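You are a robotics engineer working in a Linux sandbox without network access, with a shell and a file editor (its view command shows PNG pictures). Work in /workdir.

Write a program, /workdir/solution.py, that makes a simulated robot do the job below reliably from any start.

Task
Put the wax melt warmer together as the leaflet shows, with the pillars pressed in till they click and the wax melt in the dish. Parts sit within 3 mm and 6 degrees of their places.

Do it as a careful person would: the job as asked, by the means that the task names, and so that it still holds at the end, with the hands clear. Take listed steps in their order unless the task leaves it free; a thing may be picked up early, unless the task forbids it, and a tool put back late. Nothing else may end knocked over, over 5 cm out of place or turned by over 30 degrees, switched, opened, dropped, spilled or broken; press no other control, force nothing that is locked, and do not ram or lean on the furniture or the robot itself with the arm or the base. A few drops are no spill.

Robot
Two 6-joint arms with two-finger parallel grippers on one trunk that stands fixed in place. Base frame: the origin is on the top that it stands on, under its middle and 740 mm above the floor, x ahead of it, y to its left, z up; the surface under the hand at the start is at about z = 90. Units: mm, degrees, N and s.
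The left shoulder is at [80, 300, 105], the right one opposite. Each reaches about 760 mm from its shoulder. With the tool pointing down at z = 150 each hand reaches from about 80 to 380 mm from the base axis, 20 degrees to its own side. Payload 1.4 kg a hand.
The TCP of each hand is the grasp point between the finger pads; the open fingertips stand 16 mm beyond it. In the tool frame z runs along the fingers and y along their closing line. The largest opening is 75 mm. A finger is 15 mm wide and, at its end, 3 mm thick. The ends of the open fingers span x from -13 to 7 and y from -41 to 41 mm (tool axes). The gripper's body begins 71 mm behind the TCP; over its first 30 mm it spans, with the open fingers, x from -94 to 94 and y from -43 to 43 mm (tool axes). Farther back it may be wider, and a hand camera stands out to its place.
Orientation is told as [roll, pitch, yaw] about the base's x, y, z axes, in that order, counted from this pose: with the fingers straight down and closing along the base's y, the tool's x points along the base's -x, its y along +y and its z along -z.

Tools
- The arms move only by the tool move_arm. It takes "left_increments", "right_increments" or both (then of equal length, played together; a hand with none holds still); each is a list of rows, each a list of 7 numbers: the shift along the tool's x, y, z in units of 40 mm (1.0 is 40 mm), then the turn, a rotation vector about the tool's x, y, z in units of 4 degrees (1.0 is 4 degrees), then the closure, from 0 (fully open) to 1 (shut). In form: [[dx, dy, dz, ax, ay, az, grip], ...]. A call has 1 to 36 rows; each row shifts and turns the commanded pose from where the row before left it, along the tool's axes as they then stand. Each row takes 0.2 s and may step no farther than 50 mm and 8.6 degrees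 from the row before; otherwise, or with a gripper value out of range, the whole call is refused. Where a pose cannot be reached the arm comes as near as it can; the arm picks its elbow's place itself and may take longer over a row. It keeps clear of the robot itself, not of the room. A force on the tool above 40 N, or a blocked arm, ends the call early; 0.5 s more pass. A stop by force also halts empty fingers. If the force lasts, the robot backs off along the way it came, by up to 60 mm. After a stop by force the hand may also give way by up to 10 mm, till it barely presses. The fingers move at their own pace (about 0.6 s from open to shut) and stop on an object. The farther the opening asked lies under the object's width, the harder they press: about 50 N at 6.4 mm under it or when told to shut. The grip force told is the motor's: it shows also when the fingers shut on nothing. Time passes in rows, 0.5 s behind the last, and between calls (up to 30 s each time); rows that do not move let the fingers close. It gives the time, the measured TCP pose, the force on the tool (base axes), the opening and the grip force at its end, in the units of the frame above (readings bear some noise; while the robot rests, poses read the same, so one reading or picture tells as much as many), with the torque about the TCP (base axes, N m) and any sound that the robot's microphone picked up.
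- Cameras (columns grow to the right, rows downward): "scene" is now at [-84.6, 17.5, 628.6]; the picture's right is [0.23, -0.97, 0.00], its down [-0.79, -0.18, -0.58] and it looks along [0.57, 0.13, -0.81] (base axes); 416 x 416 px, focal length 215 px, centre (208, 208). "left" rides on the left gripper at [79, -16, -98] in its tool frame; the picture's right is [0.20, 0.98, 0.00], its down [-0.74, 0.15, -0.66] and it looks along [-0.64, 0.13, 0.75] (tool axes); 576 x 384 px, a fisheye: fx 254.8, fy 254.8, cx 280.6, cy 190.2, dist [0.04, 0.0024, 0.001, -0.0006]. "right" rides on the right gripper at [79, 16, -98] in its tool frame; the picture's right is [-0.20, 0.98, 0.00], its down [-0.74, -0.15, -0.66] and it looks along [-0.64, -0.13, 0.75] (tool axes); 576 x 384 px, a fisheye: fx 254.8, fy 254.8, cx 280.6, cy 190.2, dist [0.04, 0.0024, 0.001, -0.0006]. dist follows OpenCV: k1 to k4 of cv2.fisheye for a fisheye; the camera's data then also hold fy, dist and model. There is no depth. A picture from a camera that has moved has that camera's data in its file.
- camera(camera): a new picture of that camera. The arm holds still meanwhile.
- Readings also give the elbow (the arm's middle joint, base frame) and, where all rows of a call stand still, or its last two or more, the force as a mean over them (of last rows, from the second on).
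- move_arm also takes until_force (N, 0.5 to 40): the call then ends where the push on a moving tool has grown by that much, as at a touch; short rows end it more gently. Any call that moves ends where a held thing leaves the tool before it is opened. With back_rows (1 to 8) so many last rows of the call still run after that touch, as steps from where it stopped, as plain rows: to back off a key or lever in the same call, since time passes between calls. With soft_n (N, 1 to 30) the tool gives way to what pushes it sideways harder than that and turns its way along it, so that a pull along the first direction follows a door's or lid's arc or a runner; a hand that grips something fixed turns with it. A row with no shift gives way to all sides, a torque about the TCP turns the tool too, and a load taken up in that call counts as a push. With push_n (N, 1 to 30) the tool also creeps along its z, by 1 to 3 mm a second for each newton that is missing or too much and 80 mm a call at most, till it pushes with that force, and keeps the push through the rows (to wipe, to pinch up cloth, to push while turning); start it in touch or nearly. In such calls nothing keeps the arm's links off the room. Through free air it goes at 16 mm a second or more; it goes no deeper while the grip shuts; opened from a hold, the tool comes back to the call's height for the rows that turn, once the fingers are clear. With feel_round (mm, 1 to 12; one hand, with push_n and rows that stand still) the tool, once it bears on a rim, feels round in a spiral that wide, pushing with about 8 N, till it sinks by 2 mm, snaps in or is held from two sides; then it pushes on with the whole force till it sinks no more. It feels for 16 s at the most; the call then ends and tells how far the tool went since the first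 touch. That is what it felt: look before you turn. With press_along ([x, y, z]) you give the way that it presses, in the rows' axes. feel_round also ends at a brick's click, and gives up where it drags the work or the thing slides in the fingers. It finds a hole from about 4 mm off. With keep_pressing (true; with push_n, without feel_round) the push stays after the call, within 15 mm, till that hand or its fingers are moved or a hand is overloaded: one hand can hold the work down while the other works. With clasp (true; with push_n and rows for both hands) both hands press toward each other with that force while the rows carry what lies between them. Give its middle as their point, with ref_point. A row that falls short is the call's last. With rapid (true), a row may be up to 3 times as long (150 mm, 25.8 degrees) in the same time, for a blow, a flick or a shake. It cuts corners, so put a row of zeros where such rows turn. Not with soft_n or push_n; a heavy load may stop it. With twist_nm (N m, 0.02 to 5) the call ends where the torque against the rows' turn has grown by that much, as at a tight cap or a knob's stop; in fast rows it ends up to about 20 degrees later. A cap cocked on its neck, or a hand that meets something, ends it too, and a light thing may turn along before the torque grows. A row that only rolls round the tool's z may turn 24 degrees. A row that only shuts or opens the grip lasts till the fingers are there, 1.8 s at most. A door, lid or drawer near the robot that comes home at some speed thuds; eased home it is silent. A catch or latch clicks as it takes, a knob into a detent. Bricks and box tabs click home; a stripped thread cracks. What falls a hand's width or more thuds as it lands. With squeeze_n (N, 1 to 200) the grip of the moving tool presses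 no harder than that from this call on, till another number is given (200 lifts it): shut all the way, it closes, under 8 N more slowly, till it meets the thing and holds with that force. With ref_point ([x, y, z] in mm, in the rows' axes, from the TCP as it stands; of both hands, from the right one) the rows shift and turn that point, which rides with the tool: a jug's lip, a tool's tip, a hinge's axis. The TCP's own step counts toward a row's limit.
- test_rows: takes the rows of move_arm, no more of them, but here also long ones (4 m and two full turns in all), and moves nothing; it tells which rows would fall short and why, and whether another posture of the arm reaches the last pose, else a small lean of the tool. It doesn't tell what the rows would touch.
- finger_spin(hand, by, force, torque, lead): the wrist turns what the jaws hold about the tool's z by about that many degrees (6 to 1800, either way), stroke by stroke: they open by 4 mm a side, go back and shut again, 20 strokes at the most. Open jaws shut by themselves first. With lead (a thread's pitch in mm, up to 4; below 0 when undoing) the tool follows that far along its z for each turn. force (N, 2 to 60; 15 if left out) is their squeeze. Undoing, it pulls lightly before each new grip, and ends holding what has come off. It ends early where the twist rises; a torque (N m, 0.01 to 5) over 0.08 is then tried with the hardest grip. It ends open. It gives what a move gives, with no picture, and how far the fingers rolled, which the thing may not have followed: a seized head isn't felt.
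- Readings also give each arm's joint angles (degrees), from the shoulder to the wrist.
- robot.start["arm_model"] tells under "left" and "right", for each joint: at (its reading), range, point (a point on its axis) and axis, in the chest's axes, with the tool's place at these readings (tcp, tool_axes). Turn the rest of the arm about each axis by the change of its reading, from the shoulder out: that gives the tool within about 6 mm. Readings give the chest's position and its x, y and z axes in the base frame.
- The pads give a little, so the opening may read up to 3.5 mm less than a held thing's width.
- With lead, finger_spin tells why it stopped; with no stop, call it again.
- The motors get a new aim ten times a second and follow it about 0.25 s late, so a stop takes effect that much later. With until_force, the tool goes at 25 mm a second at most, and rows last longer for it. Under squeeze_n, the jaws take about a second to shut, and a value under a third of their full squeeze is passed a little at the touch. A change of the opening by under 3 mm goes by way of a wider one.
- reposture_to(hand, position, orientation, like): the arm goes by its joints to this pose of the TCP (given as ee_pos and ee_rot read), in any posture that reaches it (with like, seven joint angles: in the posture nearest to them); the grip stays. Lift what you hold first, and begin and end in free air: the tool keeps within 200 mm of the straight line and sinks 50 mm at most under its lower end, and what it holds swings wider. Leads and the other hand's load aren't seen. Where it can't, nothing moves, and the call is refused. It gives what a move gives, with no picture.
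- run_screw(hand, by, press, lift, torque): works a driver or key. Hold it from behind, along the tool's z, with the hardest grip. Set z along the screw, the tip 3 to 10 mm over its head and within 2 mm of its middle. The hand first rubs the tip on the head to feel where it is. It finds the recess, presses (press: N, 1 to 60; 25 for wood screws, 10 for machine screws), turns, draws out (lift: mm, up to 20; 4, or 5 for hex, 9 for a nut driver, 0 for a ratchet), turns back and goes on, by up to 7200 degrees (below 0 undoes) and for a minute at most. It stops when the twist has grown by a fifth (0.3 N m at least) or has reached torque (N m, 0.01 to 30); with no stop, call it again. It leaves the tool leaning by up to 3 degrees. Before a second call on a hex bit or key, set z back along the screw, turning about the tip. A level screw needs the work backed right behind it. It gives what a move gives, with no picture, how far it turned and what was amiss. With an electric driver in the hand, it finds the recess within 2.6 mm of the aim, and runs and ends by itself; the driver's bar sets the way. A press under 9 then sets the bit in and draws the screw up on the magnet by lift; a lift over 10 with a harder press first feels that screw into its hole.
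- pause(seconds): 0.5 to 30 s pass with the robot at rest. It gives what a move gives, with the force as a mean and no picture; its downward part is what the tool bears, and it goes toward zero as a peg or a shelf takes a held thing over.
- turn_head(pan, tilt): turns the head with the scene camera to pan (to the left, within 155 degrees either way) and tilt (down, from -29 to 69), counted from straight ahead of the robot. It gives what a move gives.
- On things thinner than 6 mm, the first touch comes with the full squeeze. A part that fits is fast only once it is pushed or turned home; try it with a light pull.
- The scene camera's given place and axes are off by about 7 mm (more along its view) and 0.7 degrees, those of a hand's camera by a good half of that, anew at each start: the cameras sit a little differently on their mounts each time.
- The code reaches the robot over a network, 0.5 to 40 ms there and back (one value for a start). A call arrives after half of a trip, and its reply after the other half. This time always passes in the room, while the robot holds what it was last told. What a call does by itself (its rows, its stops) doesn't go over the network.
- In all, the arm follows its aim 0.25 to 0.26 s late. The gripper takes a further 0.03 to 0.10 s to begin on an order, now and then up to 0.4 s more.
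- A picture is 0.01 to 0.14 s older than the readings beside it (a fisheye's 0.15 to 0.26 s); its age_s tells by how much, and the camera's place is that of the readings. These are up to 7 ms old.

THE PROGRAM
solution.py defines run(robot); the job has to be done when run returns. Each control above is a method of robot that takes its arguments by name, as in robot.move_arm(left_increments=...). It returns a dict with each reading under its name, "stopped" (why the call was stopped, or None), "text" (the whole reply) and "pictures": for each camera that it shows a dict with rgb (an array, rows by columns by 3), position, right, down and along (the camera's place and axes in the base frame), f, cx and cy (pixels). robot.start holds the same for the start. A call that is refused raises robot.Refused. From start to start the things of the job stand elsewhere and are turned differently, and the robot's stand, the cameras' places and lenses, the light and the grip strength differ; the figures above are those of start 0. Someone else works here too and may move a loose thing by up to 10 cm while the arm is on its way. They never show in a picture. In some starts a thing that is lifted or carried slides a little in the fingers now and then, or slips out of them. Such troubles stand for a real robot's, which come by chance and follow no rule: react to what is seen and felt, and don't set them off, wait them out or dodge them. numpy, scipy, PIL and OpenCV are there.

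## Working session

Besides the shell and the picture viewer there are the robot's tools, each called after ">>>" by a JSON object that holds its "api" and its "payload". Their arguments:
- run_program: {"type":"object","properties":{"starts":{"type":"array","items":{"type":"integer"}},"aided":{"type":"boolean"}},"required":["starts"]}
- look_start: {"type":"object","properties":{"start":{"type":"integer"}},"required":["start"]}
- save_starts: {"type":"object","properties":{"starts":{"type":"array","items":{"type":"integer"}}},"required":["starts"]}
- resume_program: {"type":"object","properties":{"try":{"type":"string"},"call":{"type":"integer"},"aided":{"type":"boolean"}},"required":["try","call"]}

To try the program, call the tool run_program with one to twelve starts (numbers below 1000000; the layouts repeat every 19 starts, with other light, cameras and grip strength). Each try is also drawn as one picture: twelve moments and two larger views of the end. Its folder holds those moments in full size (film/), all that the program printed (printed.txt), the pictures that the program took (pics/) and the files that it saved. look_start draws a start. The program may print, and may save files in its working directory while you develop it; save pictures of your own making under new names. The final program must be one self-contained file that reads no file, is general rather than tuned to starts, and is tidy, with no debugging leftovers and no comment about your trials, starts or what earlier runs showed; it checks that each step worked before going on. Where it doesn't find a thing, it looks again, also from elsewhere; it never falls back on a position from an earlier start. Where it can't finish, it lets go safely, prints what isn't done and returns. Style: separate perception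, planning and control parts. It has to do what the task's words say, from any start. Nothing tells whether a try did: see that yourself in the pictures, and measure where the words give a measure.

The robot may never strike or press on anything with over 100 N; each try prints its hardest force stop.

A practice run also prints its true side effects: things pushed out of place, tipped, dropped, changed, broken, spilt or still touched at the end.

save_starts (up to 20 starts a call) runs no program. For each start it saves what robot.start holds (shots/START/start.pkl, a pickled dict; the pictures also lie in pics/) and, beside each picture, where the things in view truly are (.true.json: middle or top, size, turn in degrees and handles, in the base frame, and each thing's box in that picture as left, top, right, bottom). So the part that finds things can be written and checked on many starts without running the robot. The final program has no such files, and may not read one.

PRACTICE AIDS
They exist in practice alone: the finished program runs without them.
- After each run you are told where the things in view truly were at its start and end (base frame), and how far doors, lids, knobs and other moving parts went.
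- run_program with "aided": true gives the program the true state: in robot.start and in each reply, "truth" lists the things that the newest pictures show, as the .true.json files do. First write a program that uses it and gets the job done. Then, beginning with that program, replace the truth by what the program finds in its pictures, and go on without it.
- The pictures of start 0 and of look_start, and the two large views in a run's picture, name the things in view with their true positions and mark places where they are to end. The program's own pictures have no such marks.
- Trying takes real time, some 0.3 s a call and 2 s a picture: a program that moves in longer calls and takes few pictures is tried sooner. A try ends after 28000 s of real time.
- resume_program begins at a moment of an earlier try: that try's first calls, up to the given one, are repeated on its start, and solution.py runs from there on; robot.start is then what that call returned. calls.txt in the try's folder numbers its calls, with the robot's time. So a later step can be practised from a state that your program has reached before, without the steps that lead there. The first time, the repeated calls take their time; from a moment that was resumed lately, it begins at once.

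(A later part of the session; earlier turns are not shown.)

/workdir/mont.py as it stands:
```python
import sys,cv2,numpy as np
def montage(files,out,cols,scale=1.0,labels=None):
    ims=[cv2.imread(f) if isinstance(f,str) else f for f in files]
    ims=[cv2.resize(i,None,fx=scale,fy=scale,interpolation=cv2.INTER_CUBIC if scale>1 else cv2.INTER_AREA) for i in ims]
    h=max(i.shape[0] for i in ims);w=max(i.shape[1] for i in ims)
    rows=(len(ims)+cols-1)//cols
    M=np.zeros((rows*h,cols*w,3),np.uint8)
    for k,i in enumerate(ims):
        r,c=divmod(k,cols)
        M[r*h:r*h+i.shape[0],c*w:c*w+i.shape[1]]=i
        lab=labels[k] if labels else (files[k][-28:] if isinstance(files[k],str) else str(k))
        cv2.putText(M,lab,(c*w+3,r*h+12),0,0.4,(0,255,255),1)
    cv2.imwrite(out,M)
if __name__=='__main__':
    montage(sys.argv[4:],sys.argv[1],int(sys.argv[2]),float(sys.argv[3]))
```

View /workdir/v/s1.png

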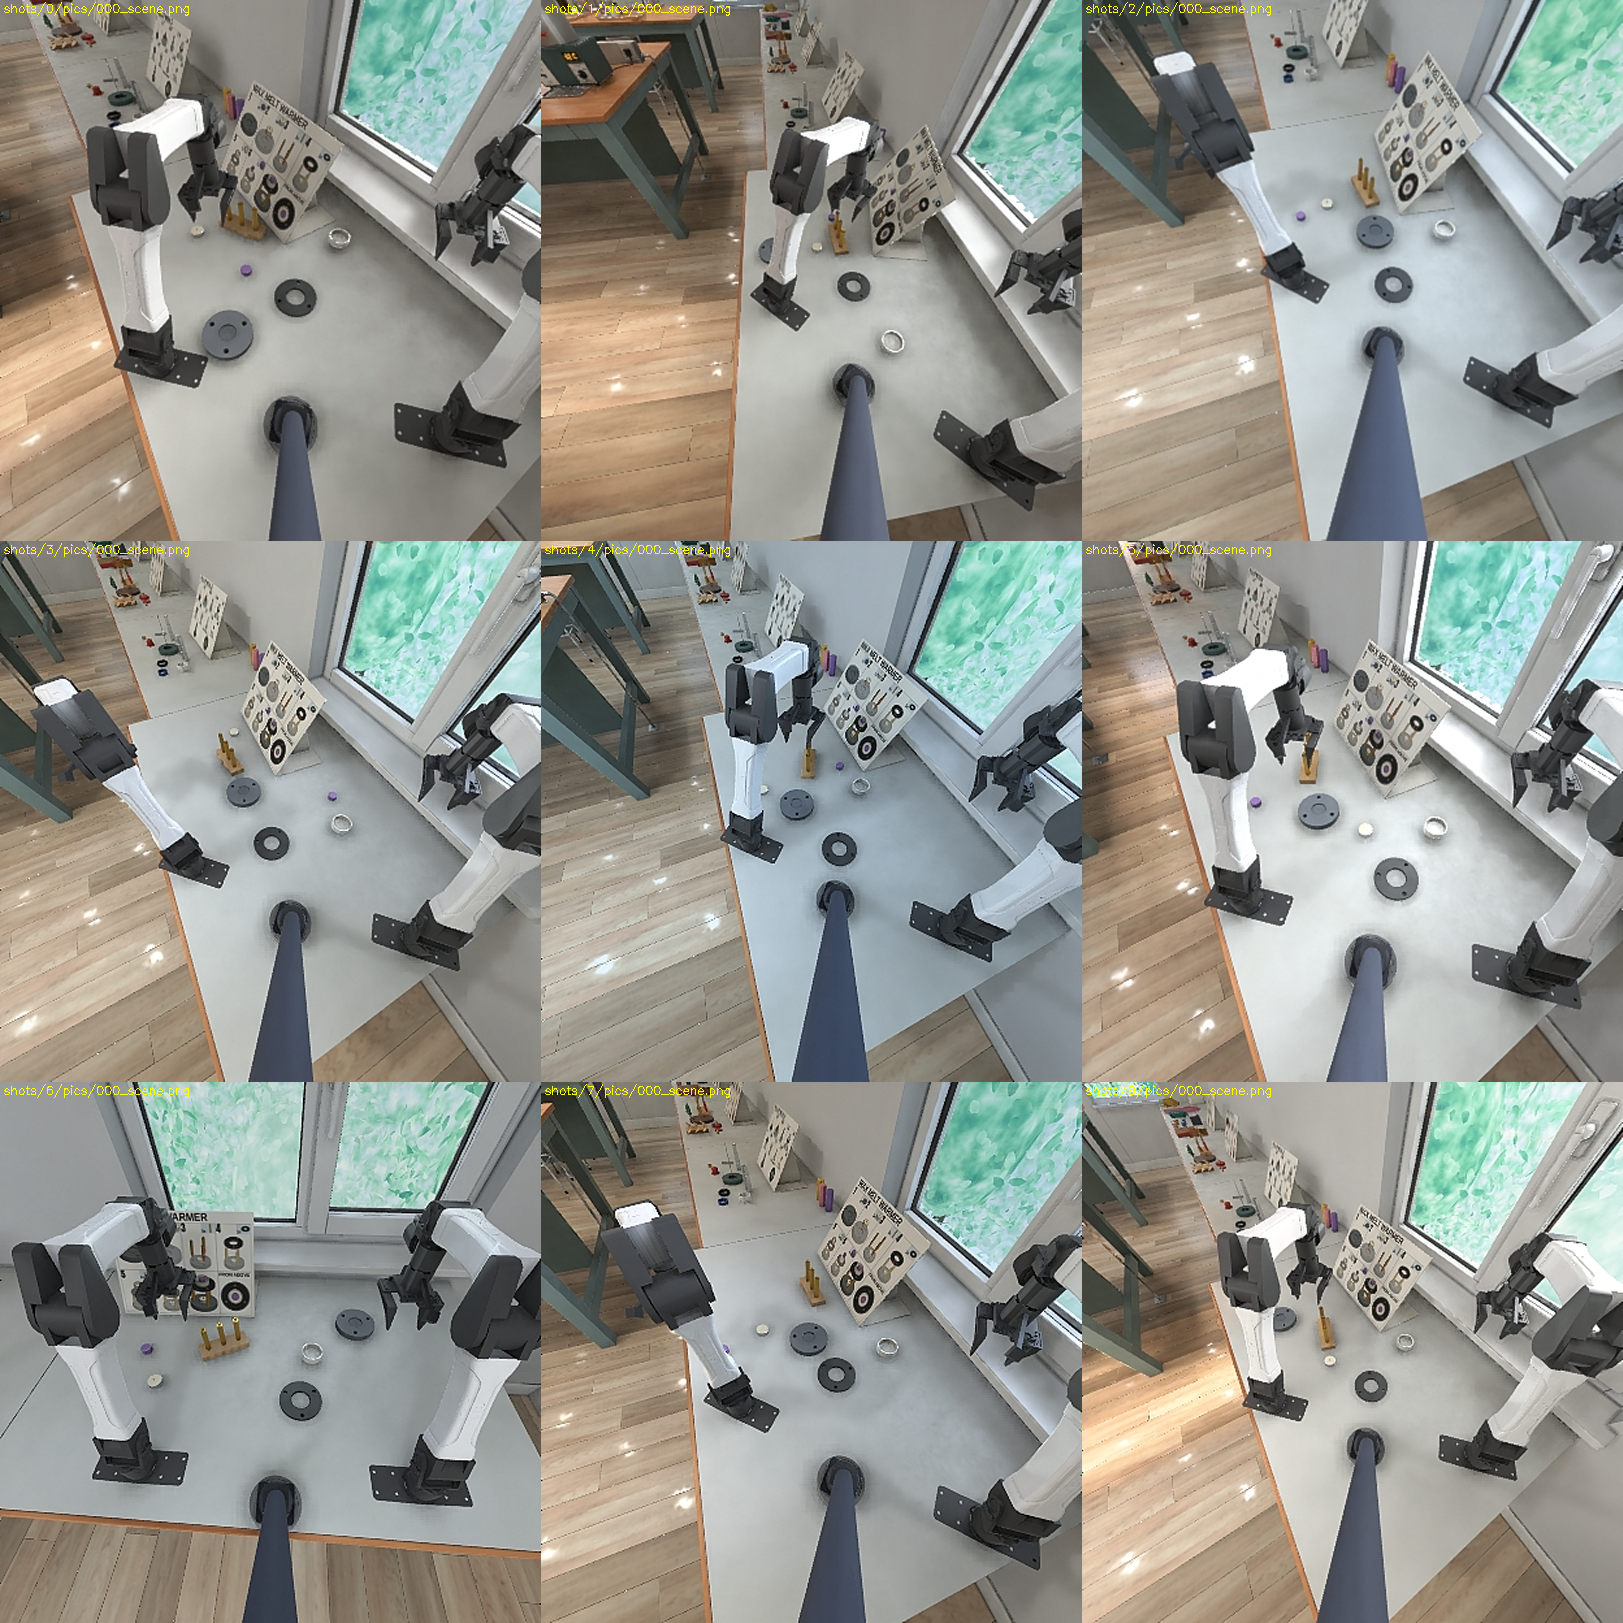

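View /workdir/v/s2.png

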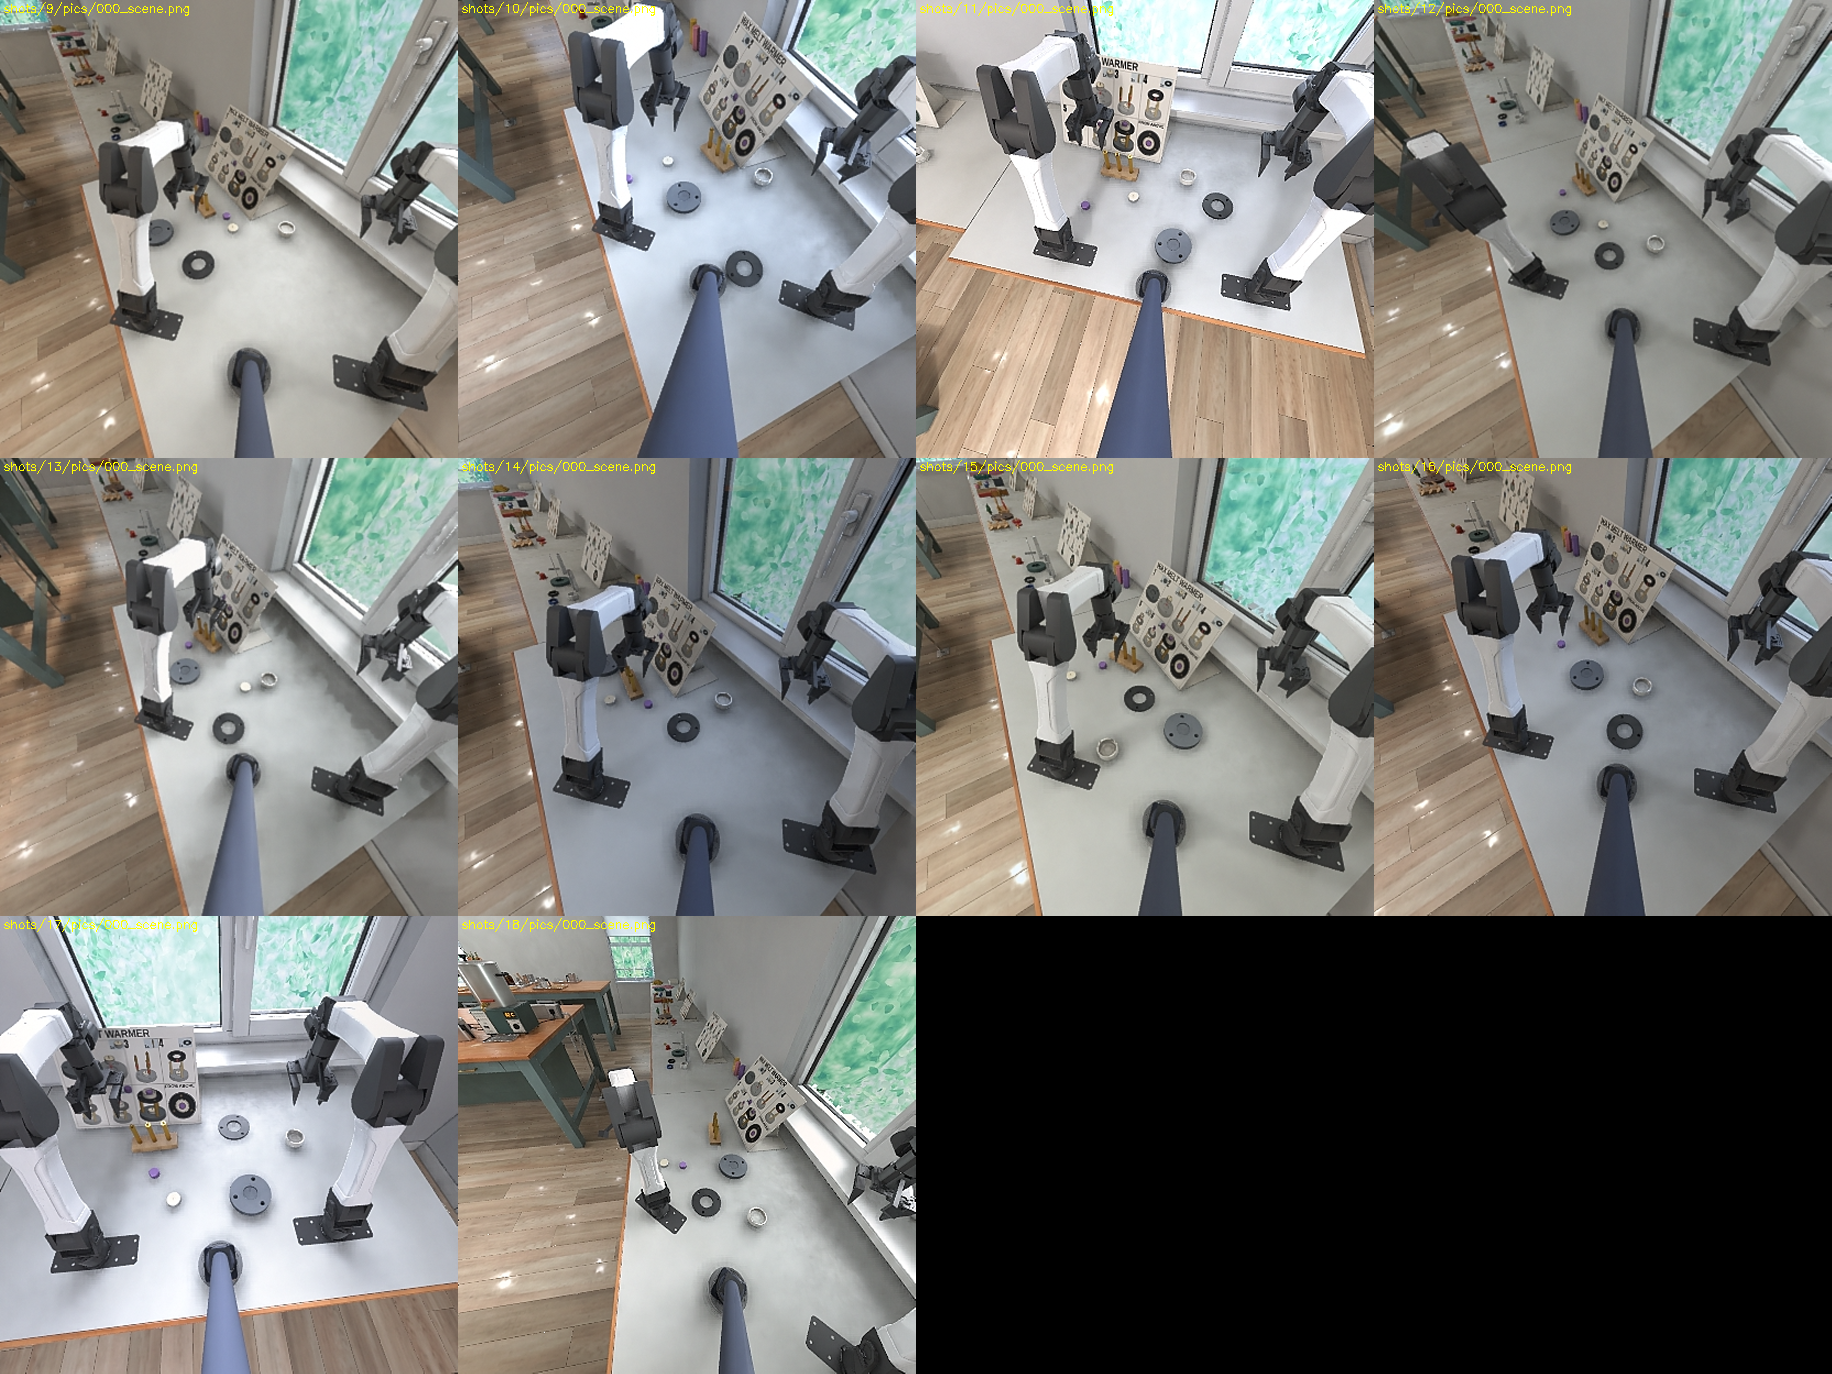

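View /workdir/v/l1.png

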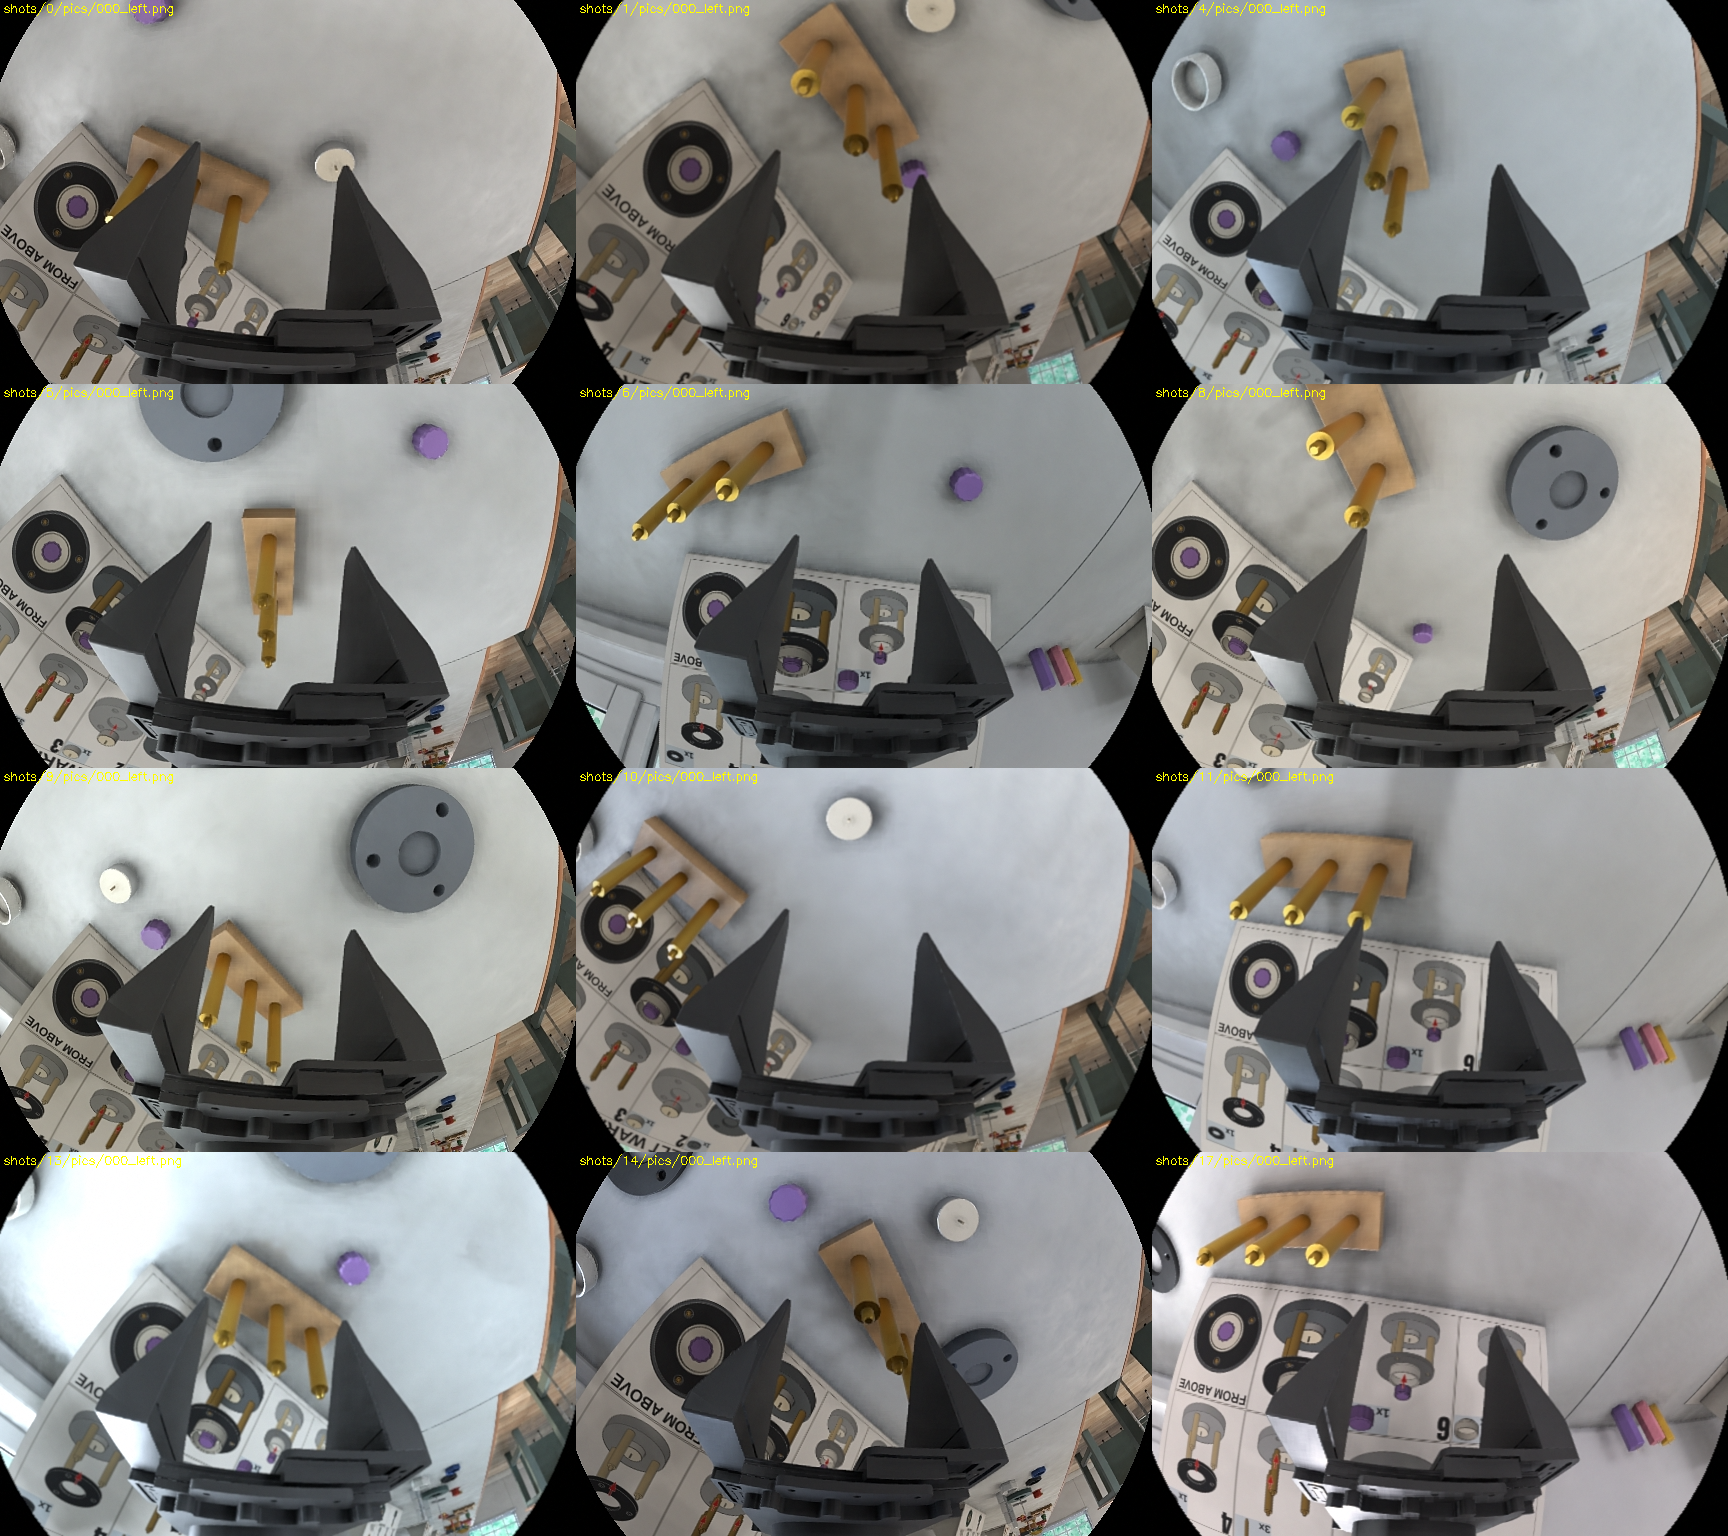

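```bash
cd /workdir && cat > solution.py <<'E'
import numpy as np, cv2, time, pickle
from scipy.spatial.transform import Rotation as Rot
np.set_printoptions(precision=2,suppress=True,linewidth=200)
R0=np.diag([-1.,1,-1])
def rmat(rpy): return Rot.from_euler('xyz',rpy,degrees=True).as_matrix()@R0
def rows(p,R,p1,R1,g,step=30,ang=6):
    rv=Rot.from_matrix(R.T@R1).as_rotvec()
    n=int(max(1,np.ceil(np.linalg.norm(p1-p)/step),np.ceil(np.degrees(np.linalg.norm(rv))/ang)))
    out=[]
    for k in range(n):
        Rk=R@Rot.from_rotvec(rv*k/n).as_matrix()
        out.append([*(Rk.T@(p1-p)/n/40),*(np.degrees(rv)/n/4),g])
    return [[float(x) for x in r] for r in out]
def run(robot):
    print(dir(robot))
    s=robot.start
    print(s.keys())
    print(s.get('truth'))
    p=np.array(s['left_ee_pos']);R=rmat(s['left_ee_rot'])
    def go(p1,rpy,g=0):
        nonlocal p,R
        p1=np.array(p1,float);R1=rmat(rpy)
        t=time.time()
        r=robot.move_arm(left_increments=rows(p,R,p1,R1,g))
        print('cmd',p1,rpy,'took',time.time()-t,list(r['pictures']));print(r['text'])
        p,R=p1,R1
        return r
    r=go([400,298,220],[0,0,0])
    print(r.keys())
    print(r.get('truth'))
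    go([380,130,260],[0,-30,-5])
    r=robot.camera(camera='left');print(r['text'],r.keys())
    go([440,150,250],[0,-20,0])
    r=robot.camera(camera='left')
    go([420,0,250],[0,-25,40])
    r=robot.camera(camera='left')
    go([490,60,230],[0,-20,40])
    r=robot.camera(camera='left')
    r=robot.camera(camera='scene')
    print(robot.test_rows(left_increments=[[0,0,-20,0,0,0,0]]))
    r=robot.pause(seconds=1);print(r['text'])
    r=robot.turn_head(pan=0,tilt=60);print(r['text'],list(r['pictures']))
E
```

```text
(no output)
```

>>> {"api": "run_program", "payload": {"starts": [0], "aided": true}}

```text
start 0: the program ran to its end; ended at 9 s after 13 calls; force stops 0; side effects: none; picture: runs/002_start0/film.png
truly, at the start (base frame, mm): slate base middle [151.0, 174.0, 11.0], turned -15.0 degrees; tealight middle [440.0, 365.0, 8.0], turned 94.0 degrees; dish ring middle [289.0, 40.0, 5.0], turned -89.0 degrees; melt dish middle [500.0, -48.0, 16.0], turned 100.0 degrees; wax melt middle [337.0, 184.0, 10.0], turned 149.0 degrees; brass pillar middle [501.0, 282.0, 60.0], turned -105.0 degrees; brass pillar middle [489.0, 238.0, 60.0], turned -105.0 degrees; brass pillar middle [478.0, 195.0, 60.0], turned -105.0 degrees; pillar rack middle [489.0, 238.0, 11.0], turned -105.0 degrees; warmer leaflet middle [672.0, 183.0, 133.0], turned -135.0 degrees; second window handle middle [555.0, -263.0, 487.0], turned to 0.0 degrees (shut 0.0, open 90.0)
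truly, at the end (base frame, mm): slate base middle [151.0, 174.0, 11.0], turned -15.0 degrees; tealight middle [440.0, 365.0, 8.0], turned 94.0 degrees; dish ring middle [289.0, 40.0, 5.0], turned -89.0 degrees; melt dish middle [500.0, -48.0, 16.0], turned 100.0 degrees; wax melt middle [337.0, 184.0, 10.0], turned 149.0 degrees; brass pillar middle [501.0, 282.0, 60.0], turned -105.0 degrees; brass pillar middle [489.0, 238.0, 60.0], turned -105.0 degrees; brass pillar middle [478.0, 195.0, 60.0], turned -105.0 degrees; pillar rack middle [489.0, 238.0, 11.0], turned -105.0 degrees; warmer leaflet middle [672.0, 183.0, 133.0], turned -135.0 degrees; second window handle middle [555.0, -263.0, 487.0], turned to 0.0 degrees (shut 0.0, open 90.0)
truly, parts that move: second window handle turns from 0 (shut) to 90 (open) degrees: 0 at the start, 0 to 0 on the way, 0 at the end
 29.0, 19.0], 'yaw': 149.0, 'tilt': 0, 'foot_top_z': [0.0, 19.0]}, {'name': 'brass pillar', 'centre': [501.0, 282.0, 60.0], 'size': [15.0, 15.0, 98.0], 'yaw': -105.0, 'tilt': 0, 'foot_top_z': [11.0, 109.0]}, {'name': 'brass pillar', 'centre': [489.0, 238.0, 60.0], 'size': [15.0, 15.0, 98.0], 'yaw': -105.0, 'tilt': 0, 'foot_top_z': [11.0, 109.0]}, {'name': 'brass pillar', 'centre': [478.0, 195.0, 60.0], 'size': [15.0, 15.0, 98.0], 'yaw': -105.0, 'tilt': 0, 'foot_top_z': [11.0, 109.0]}, {'name': 'pillar rack', 'centre': [489.0, 238.0, 11.0], 'size': [140.0, 50.0, 22.0], 'yaw': -105.0, 'tilt': 0, 'foot_top_z': [0.0, 22.0]}, {'name': 'warmer leaflet', 'centre': [672.0, 183.0, 133.0], 'size': [420.0, 193.0, 265.0], 'yaw': -135.0, 'tilt': 0, 'foot_top_z': [0.0, 265.0]}, {'name': 'second window handle', 'centre': [555.0, -263.0, 487.0], 'handles': [[549.0, -258.0, 448.0]], 'moves': 'turns', 'axis': [-0.71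, 0.71, 0.0], 'pivot': [579.0, -288.0, 528.0], 'now': 0.0, 'shut_open': [0.0, 90.0]}], 'pictures': {}}
time_s: 7.6
left_ee_pos: [455.1, 76.7, 181.6]
left_ee_rot: [-2.5, -23.7, 21.8]
left_force: [1.0, -0.9, 0.2]
left_mean force: [0.75, -0.64, 0.07]
left_wrist_torque: [-0.1, -0.21, 0.03]
left_gripper_width: 75.1
left_gripper_force: 0.0
left_joint angles: [31.7, 38.4, 0.0, 39.4, 85.5, 107.3, 50.4]
left_elbow: [216.3, 203.3, 314.2]
right_ee_pos: [398.1, -297.7, 131.0]
right_ee_rot: [0.2, -0.1, -0.2]
right_force: [-0.1, 0.2, -0.2]
right_mean force: [0.35, 0.04, 0.03]
right_wrist_torque: [0.02, 0.03, -0.01]
right_gripper_width: 75.0
right_gripper_force: 0.1
right_joint angles: [0.3, 24.8, 0.0, 72.8, 82.3, 89.8, 0.4]
right_elbow: [190.3, -297.7, 342.7]
chest position: [-0.1, 0.1, 105.0]
chest axes: [[1.0, 0.0, 0.0], [0.0, 1.0, 0.0], [0.0, 0.0, 1.0]]
head pan, tilt: [13.0, 54.4]
time_s: 8.8
left_ee_pos: [455.1, 76.7, 181.6]
left_ee_rot: [-2.5, -23.7, 21.8]
left_force: [0.2, -0.4, 0.1]
left_wrist_torque: [-0.07, -0.2, 0.02]
left_gripper_width: 75.1
left_gripper_force: 0.1
left_joint angles: [31.7, 38.4, 0.0, 39.4, 85.5, 107.3, 50.4]
left_elbow: [216.3, 203.3, 314.2]
right_ee_pos: [398.1, -297.7, 131.0]
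right_ee_rot: [0.2, -0.1, -0.2]
right_force: [0.2, -0.5, -0.2]
right_wrist_torque: [0.0, 0.0, 0.0]
right_gripper_width: 75.0
right_gripper_force: 0.0
right_joint angles: [0.3, 24.8, 0.0, 72.8, 82.3, 89.8, 0.4]
right_elbow: [190.3, -297.7, 342.7]
chest position: [-0.1, 0.1, 105.0]
chest axes: [[1.0, 0.0, 0.0], [0.0, 1.0, 0.0], [0.0, 0.0, 1.0]]
head pan, tilt: [0.0, 60.0] []
```

```bash
cd /workdir && ls -R runs; cat runs/002_start0/calls.txt | cut -c1-300; cut -c1-600 runs/002_start0/printed.txt | grep -v '^right\|^chest\|^head'
```

```text
runs:
002_start0

runs/002_start0:
calls.txt
film
film.png
pics
printed.txt
solution.py

runs/002_start0/film:
00_0s.png
01_0s.png
02_5s.png
03_5s.png
04_5s.png
05_5s.png
06_6s.png
07_6s.png
08_6s.png
09_6s.png
10_9s.png
11_9s.png

runs/002_start0/pics:
000_left.json
000_left.png
000_right.json
000_right.png
000_scene.json
000_scene.png
003_left.json
003_left.png
005_left.json
005_left.png
008_left.json
008_left.png
010_left.json
010_left.png
011_scene.json
011_scene.png
1 0.9 s move_arm
2 2.6 s move_arm
3 2.6 s camera
4 3.8 s move_arm
5 3.8 s camera
6 5.1 s move_arm
7 5.1 s camera
8 6.0 s move_arm
9 6.0 s camera
10 6.1 s camera
11 6.1 s test_rows
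12 7.6 s pause
13 8.8 s turn_head
['Refused', '__class__', '__delattr__', '__dict__', '__dir__', '__doc__', '__eq__', '__firstlineno__', '__format__', '__ge__', '__getattr__', '__getattribute__', '__getstate__', '__gt__', '__hash__', '__init__', '__init_subclass__', '__le__', '__lt__', '__module__', '__ne__', '__new__', '__reduce__', '__reduce_ex__', '__repr__', '__setattr__', '__sizeof__', '__static_attributes__', '__str__', '__subclasshook__', '__weakref__', '_answer', '_n', 'start']
dict_keys(['stopped', 'text', 'time_s', 'left_ee_pos', 'left_ee_rot', 'left_force', 'left_wrist_torque', 'left_gripper_width', 'left_gripper_force', 'left_joint angles', 'left_elbow', 'right_ee_pos', 'right_ee_rot', 'right_force', 'right_wrist_torque', 'right_gripper_width', 'right_gripper_force', 'right_joint angles', 'right_elbow', 'chest position', 'chest axes', 'head pan, tilt', 'truth', 'pictures', 'arm_model'])
[{'name': 'slate base', 'centre': [151.0, 174.0, 11.0], 'size': [116.0, 116.0, 22.0], 'yaw': -15.0, 'tilt': 0, 'foot_top_z': [0.0, 22.0]}, {'name': 'tealight', 'centre': [440.0, 365.0, 8.0], 'size': [38.0, 38.0, 16.0], 'yaw': 94.0, 'tilt': 0, 'foot_top_z': [0.0, 16.0]}, {'name': 'dish ring', 'centre': [289.0, 40.0, 5.0], 'size': [108.0, 108.0, 9.0], 'yaw': -89.0, 'tilt': 0, 'foot_top_z': [0.0, 9.0]}, {'name': 'melt dish', 'centre': [500.0, -48.0, 16.0], 'size': [58.0, 58.0, 32.0], 'yaw': 100.0, 'tilt': 0, 'foot_top_z': [0.0, 32.0]}, {'name': 'wax melt', 'centre': [337.0, 184.0, 10.0], 'size': 
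cmd [400. 298. 220.] [0, 0, 0] took 0.5148205757141113 []
time_s: 0.9
left_ee_pos: [404.7, 298.1, 154.0]
left_ee_rot: [-0.3, -1.9, 0.2]
left_force: [1.6, 0.5, 0.6]
left_wrist_torque: [0.01, -0.12, -0.02]
left_gripper_width: 75.1
left_gripper_force: 0.0
left_joint angles: [0.2, 25.6, 0.0, 66.1, 86.3, 89.8, 0.3]
left_elbow: [192.7, 299.7, 343.3]
left hand out of reach, approached as far as the arm can: row 2 (row 2: joint 4 at its end (1 is at the shoulder); short by 11.0 mm and 0.0 degrees)
left joints allow a turn about the tool's z of: [120.0, -120.0]
dict_keys(['stopped', 'text', 'time_s', 'left_ee_pos', 'left_ee_rot', 'left_force', 'left_wrist_torque', 'left_gripper_width', 'left_gripper_force', 'left_joint angles', 'left_elbow', 'left hand out of reach, approached as far as the arm can', 'right_ee_pos', 'right_ee_rot', 'right_force', 'right_wrist_torque', 'right_gripper_width', 'right_gripper_force', 'right_joint angles', 'right_elbow', "left joints allow a turn about the tool's z of", 'chest position', 'chest axes', 'head pan, tilt', 'truth', 'pictures'])
[{'name': 'slate base', 'centre': [151.0, 174.0, 11.0], 'size': [116.0, 116.0, 22.0], 'yaw': -15.0, 'tilt': 0, 'foot_top_z': [0.0, 22.0]}, {'name': 'tealight', 'centre': [440.0, 365.0, 8.0], 'size': [38.0, 38.0, 16.0], 'yaw': 94.0, 'tilt': 0, 'foot_top_z': [0.0, 16.0]}, {'name': 'dish ring', 'centre': [289.0, 40.0, 5.0], 'size': [108.0, 108.0, 9.0], 'yaw': -89.0, 'tilt': 0, 'foot_top_z': [0.0, 9.0]}, {'name': 'melt dish', 'centre': [500.0, -48.0, 16.0], 'size': [58.0, 58.0, 32.0], 'yaw': 100.0, 'tilt': 0, 'foot_top_z': [0.0, 32.0]}, {'name': 'wax melt', 'centre': [337.0, 184.0, 10.0], 'size': 
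cmd [380. 130. 260.] [0, -30, -5] took 0.7493774890899658 []
time_s: 2.6
left_ee_pos: [377.0, 128.4, 197.6]
left_ee_rot: [-0.3, -30.4, -4.9]
left_force: [0.6, 1.0, -0.8]
left_wrist_torque: [0.0, 0.04, -0.07]
left_gripper_width: 75.1
left_gripper_force: 0.2
left_joint angles: [31.6, 4.0, 0.0, 85.9, 62.3, 102.9, 23.4]
left_elbow: [91.0, 277.4, 369.4]
left joints allow a turn about the tool's z of: [150.0, -90.0]
taken dict_keys(['stopped', 'text', 'taken', 'truth', 'pictures'])
cmd [440. 150. 250.] [0, -20, 0] took 0.4965665340423584 []
time_s: 3.8
left_ee_pos: [438.5, 150.1, 189.1]
left_ee_rot: [-0.2, -21.1, 0.2]
left_force: [-3.9, 3.0, -2.9]
left_wrist_torque: [-0.04, -0.05, 0.03]
left_gripper_width: 75.1
left_gripper_force: 0.0
left_joint angles: [22.6, 23.8, 0.0, 60.7, 75.8, 97.8, 21.3]
left_elbow: [177.4, 249.8, 347.5]
left joints allow a turn about the tool's z of: [140.0, -100.0]
cmd [420.   0. 250.] [0, -25, 40] took 0.5770127773284912 []
time_s: 5.1
left_ee_pos: [430.5, 69.3, 189.1]
left_ee_rot: [-1.4, -23.9, 20.9]
left_force: [-3.4, 2.3, -1.5]
left_wrist_torque: [-0.11, -0.1, -0.01]
left_gripper_width: 75.1
left_gripper_force: 0.1
left_joint angles: [34.5, 34.4, 0.0, 44.2, 86.1, 108.6, 52.6]
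left_elbow: [198.6, 204.0, 320.7]
left hand out of reach, approached as far as the arm can: row 4 (row 4: joint 4 at its end (1 is at the shoulder); short by 9.0 mm and 2.0 degrees)
left joints allow a turn about the tool's z of: [0.0, -60.0]
cmd [490.  60. 230.] [0, -20, 40] took 0.4282529354095459 []
time_s: 6.0
left_ee_pos: [455.2, 76.6, 181.7]
left_ee_rot: [-2.5, -23.8, 21.8]
left_force: [0.8, -0.1, -0.2]
left_wrist_torque: [-0.12, -0.17, 0.03]
left_gripper_width: 75.1
left_gripper_force: 0.0
left_joint angles: [31.7, 38.4, 0.0, 39.4, 85.5, 107.3, 50.4]
left_elbow: [216.3, 203.3, 314.2]
left hand out of reach, approached as far as the arm can: row 2 (row 2: joint 4 at its end (1 is at the shoulder); short by 25.0 mm and 2.0 degrees)
left joints allow a turn about the tool's z of: [0.0, -60.0]
{'stopped': None, 'text': 'left hand would fall short: row 1 (row 1: joint 4 at its end (1 is at the shoulder); short by 797.0 mm and 0.0 degrees; no clear posture reaches the last pose from here)', 'left hand would fall short': 'row 1 (row 1: joint 4 at its end (1 is at the shoulder); short by 797.0 mm and 0.0 degrees; no clear posture reaches the last pose from here)', 'truth': [{'name': 'slate base', 'centre': [151.0, 174.0, 11.0], 'size': [116.0, 116.0, 22.0], 'yaw': -15.0, 'tilt': 0, 'foot_top_z': [0.0, 22.0]}, {'name': 'tealight', 'centre': [440.0, 365.0, 8.0], 'size': [38.0, 38.0, 16.0]
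time_s: 7.6
left_ee_pos: [455.1, 76.7, 181.6]
left_ee_rot: [-2.5, -23.7, 21.8]
left_force: [1.0, -0.9, 0.2]
left_mean force: [0.75, -0.64, 0.07]
left_wrist_torque: [-0.1, -0.21, 0.03]
left_gripper_width: 75.1
left_gripper_force: 0.0
left_joint angles: [31.7, 38.4, 0.0, 39.4, 85.5, 107.3, 50.4]
left_elbow: [216.3, 203.3, 314.2]
time_s: 8.8
left_ee_pos: [455.1, 76.7, 181.6]
left_ee_rot: [-2.5, -23.7, 21.8]
left_force: [0.2, -0.4, 0.1]
left_wrist_torque: [-0.07, -0.2, 0.02]
left_gripper_width: 75.1
left_gripper_force: 0.1
left_joint angles: [31.7, 38.4, 0.0, 39.4, 85.5, 107.3, 50.4]
left_elbow: [216.3, 203.3, 314.2]
```

View /workdir/runs/002_start0/film.png

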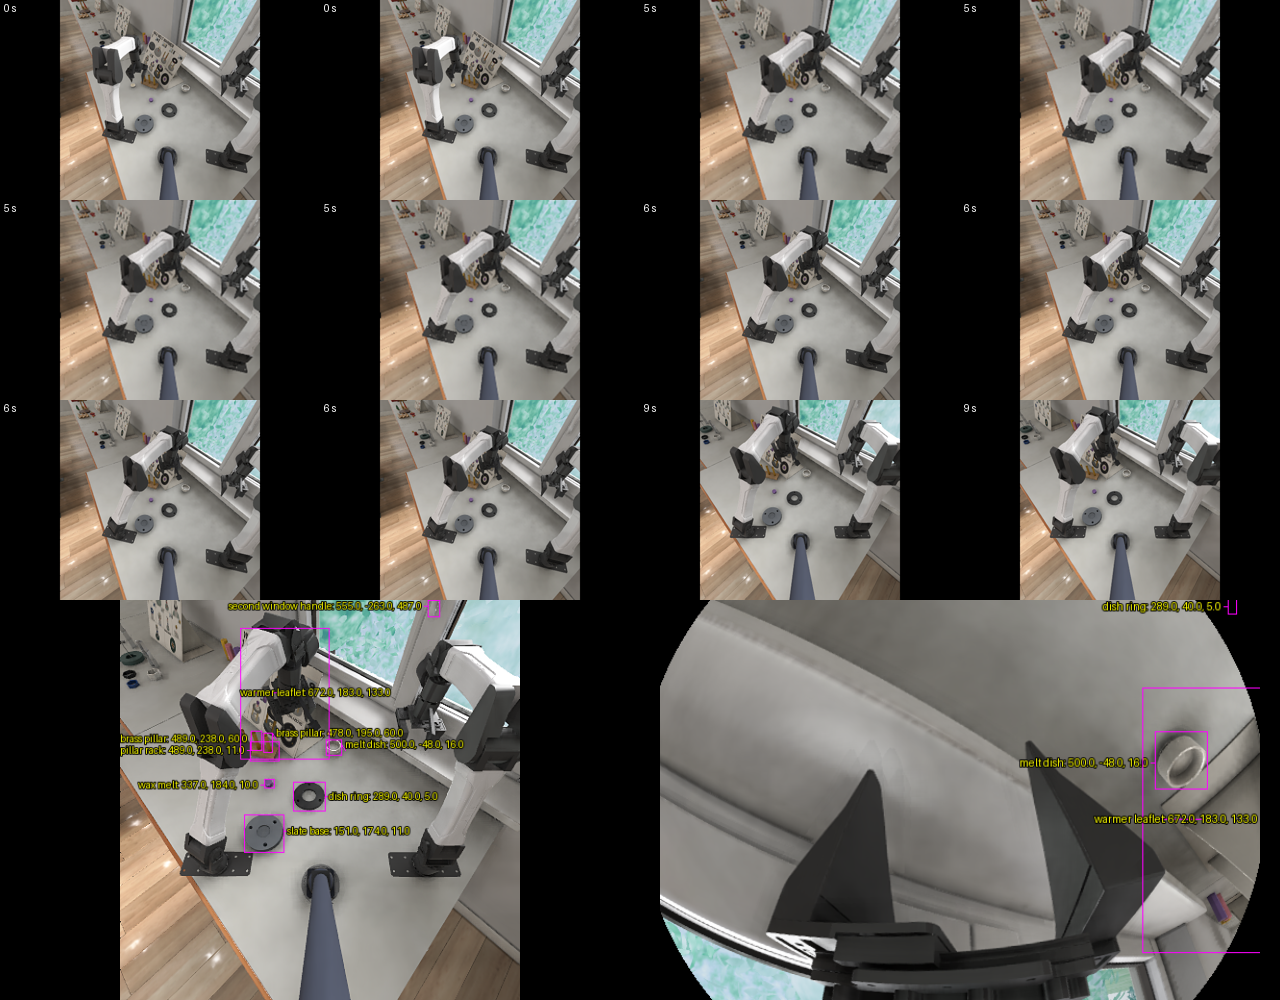

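```bash
cd /workdir && python3 -c "
import cv2
from mont import montage
montage([cv2.imread(f'runs/002_start0/pics/{k}_left.png')[::-1,::-1].copy() for k in ['003','005','008','010']],'v/a.png',2,1.6)"
```

```text
(no output)
```

View /workdir/v/a.png

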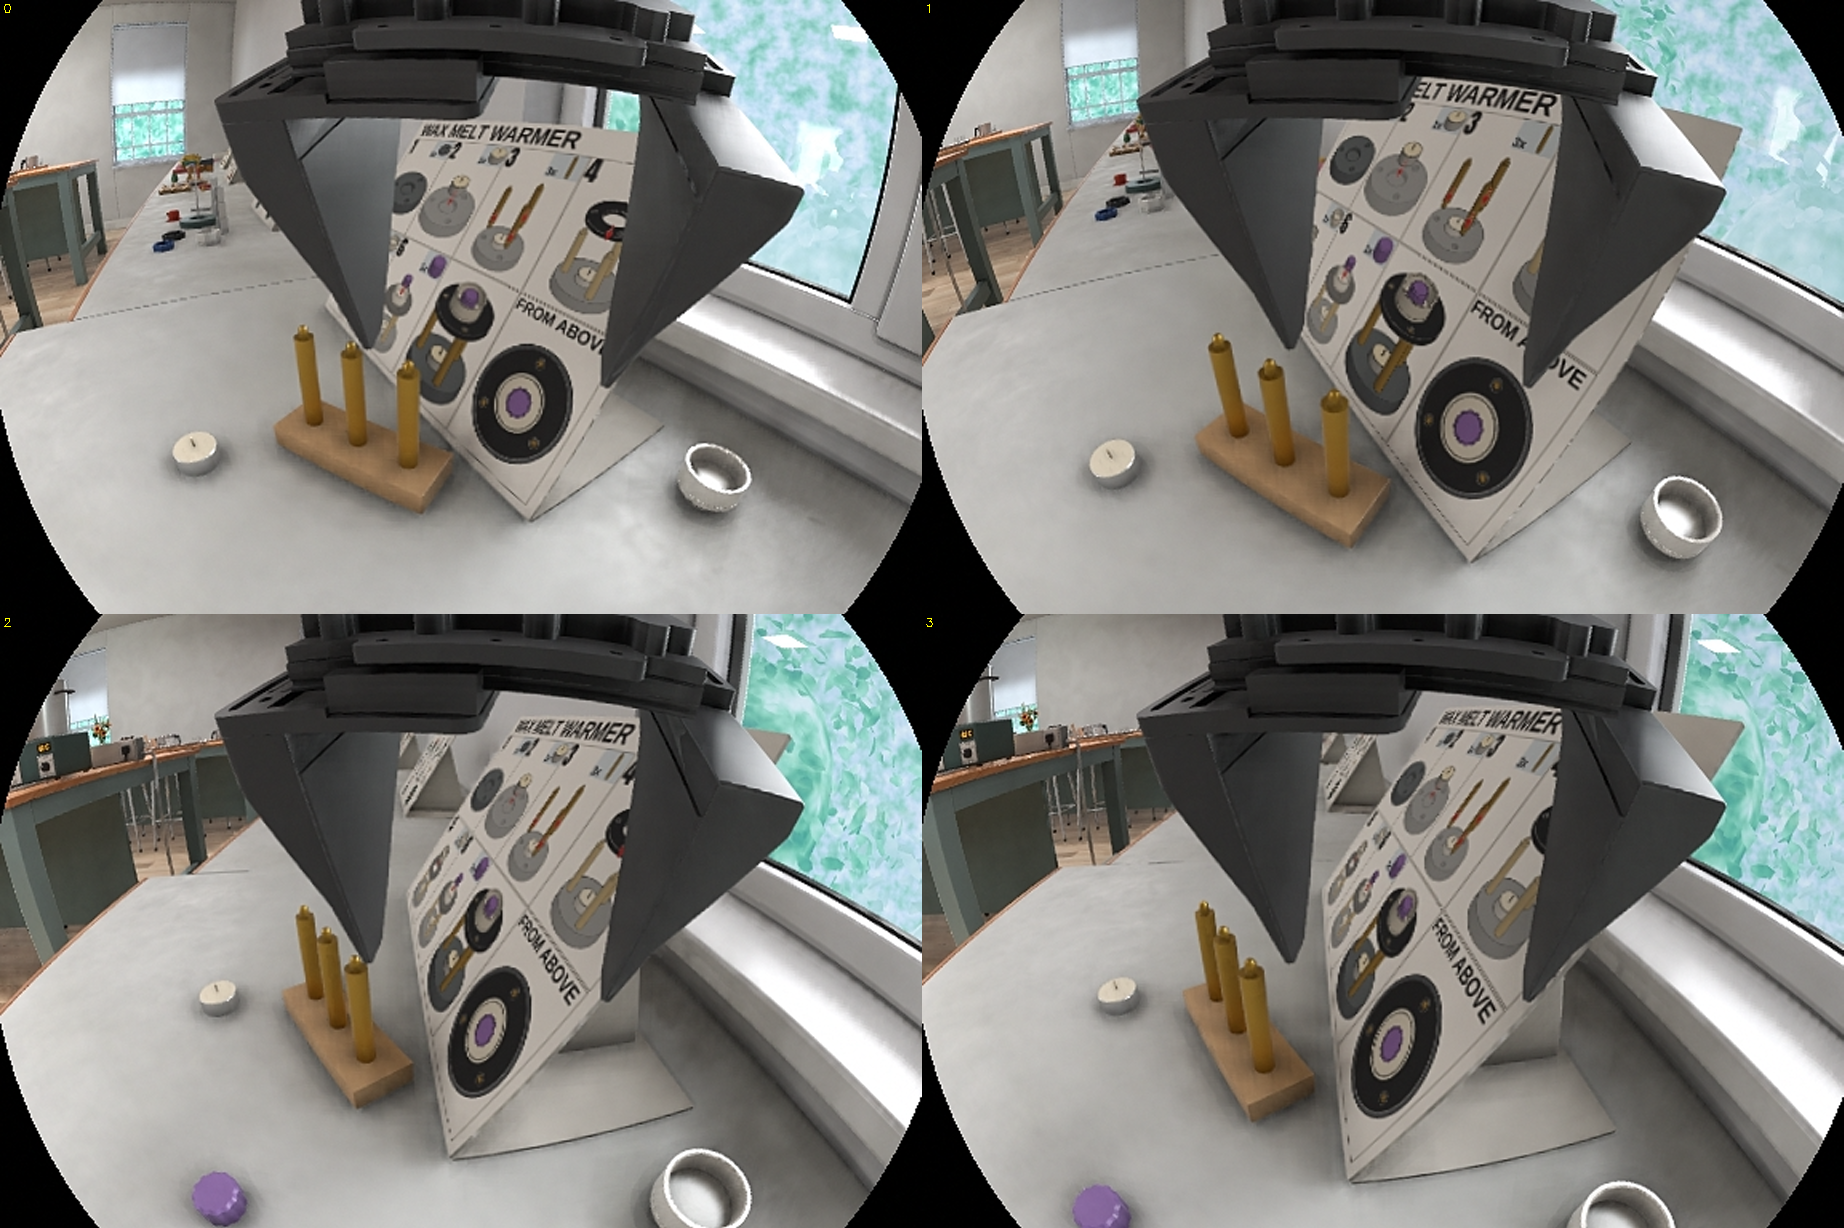

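>>> {"api": "look_start", "payload": {"start": 11}}

```text
time_s: 0.0
left_ee_pos: [396.8, 297.6, 131.8]
left_ee_rot: [-0.2, 0.3, 0.2]
left_force: [-0.3, -0.3, -0.6]
left_wrist_torque: [-0.03, -0.03, 0.0]
left_gripper_width: 75.0
left_gripper_force: 0.0
left_joint angles: [0.2, 25.0, 0.0, 72.5, 82.8, 89.8, 0.4]
left_elbow: [188.7, 298.9, 345.1]
right_ee_pos: [398.6, -298.0, 131.1]
right_ee_rot: [0.2, -0.2, -0.2]
right_force: [-0.1, -0.2, 0.1]
right_wrist_torque: [0.01, -0.02, -0.03]
right_gripper_width: 74.9
right_gripper_force: 0.0
right_joint angles: [0.2, 24.8, 0.0, 72.8, 82.2, 89.8, 0.4]
right_elbow: [190.1, -300.7, 346.4]
chest position: [0.0, 0.1, 105.1]
chest axes: [[1.0, 0.0, 0.0], [0.0, 1.0, 0.0], [0.0, 0.0, 1.0]]
head pan, tilt: [12.3, 64.7]
pictures: runs/003_start11/pics/000_scene.png, runs/003_start11/pics/000_right.png, runs/003_start11/pics/000_left.png
```

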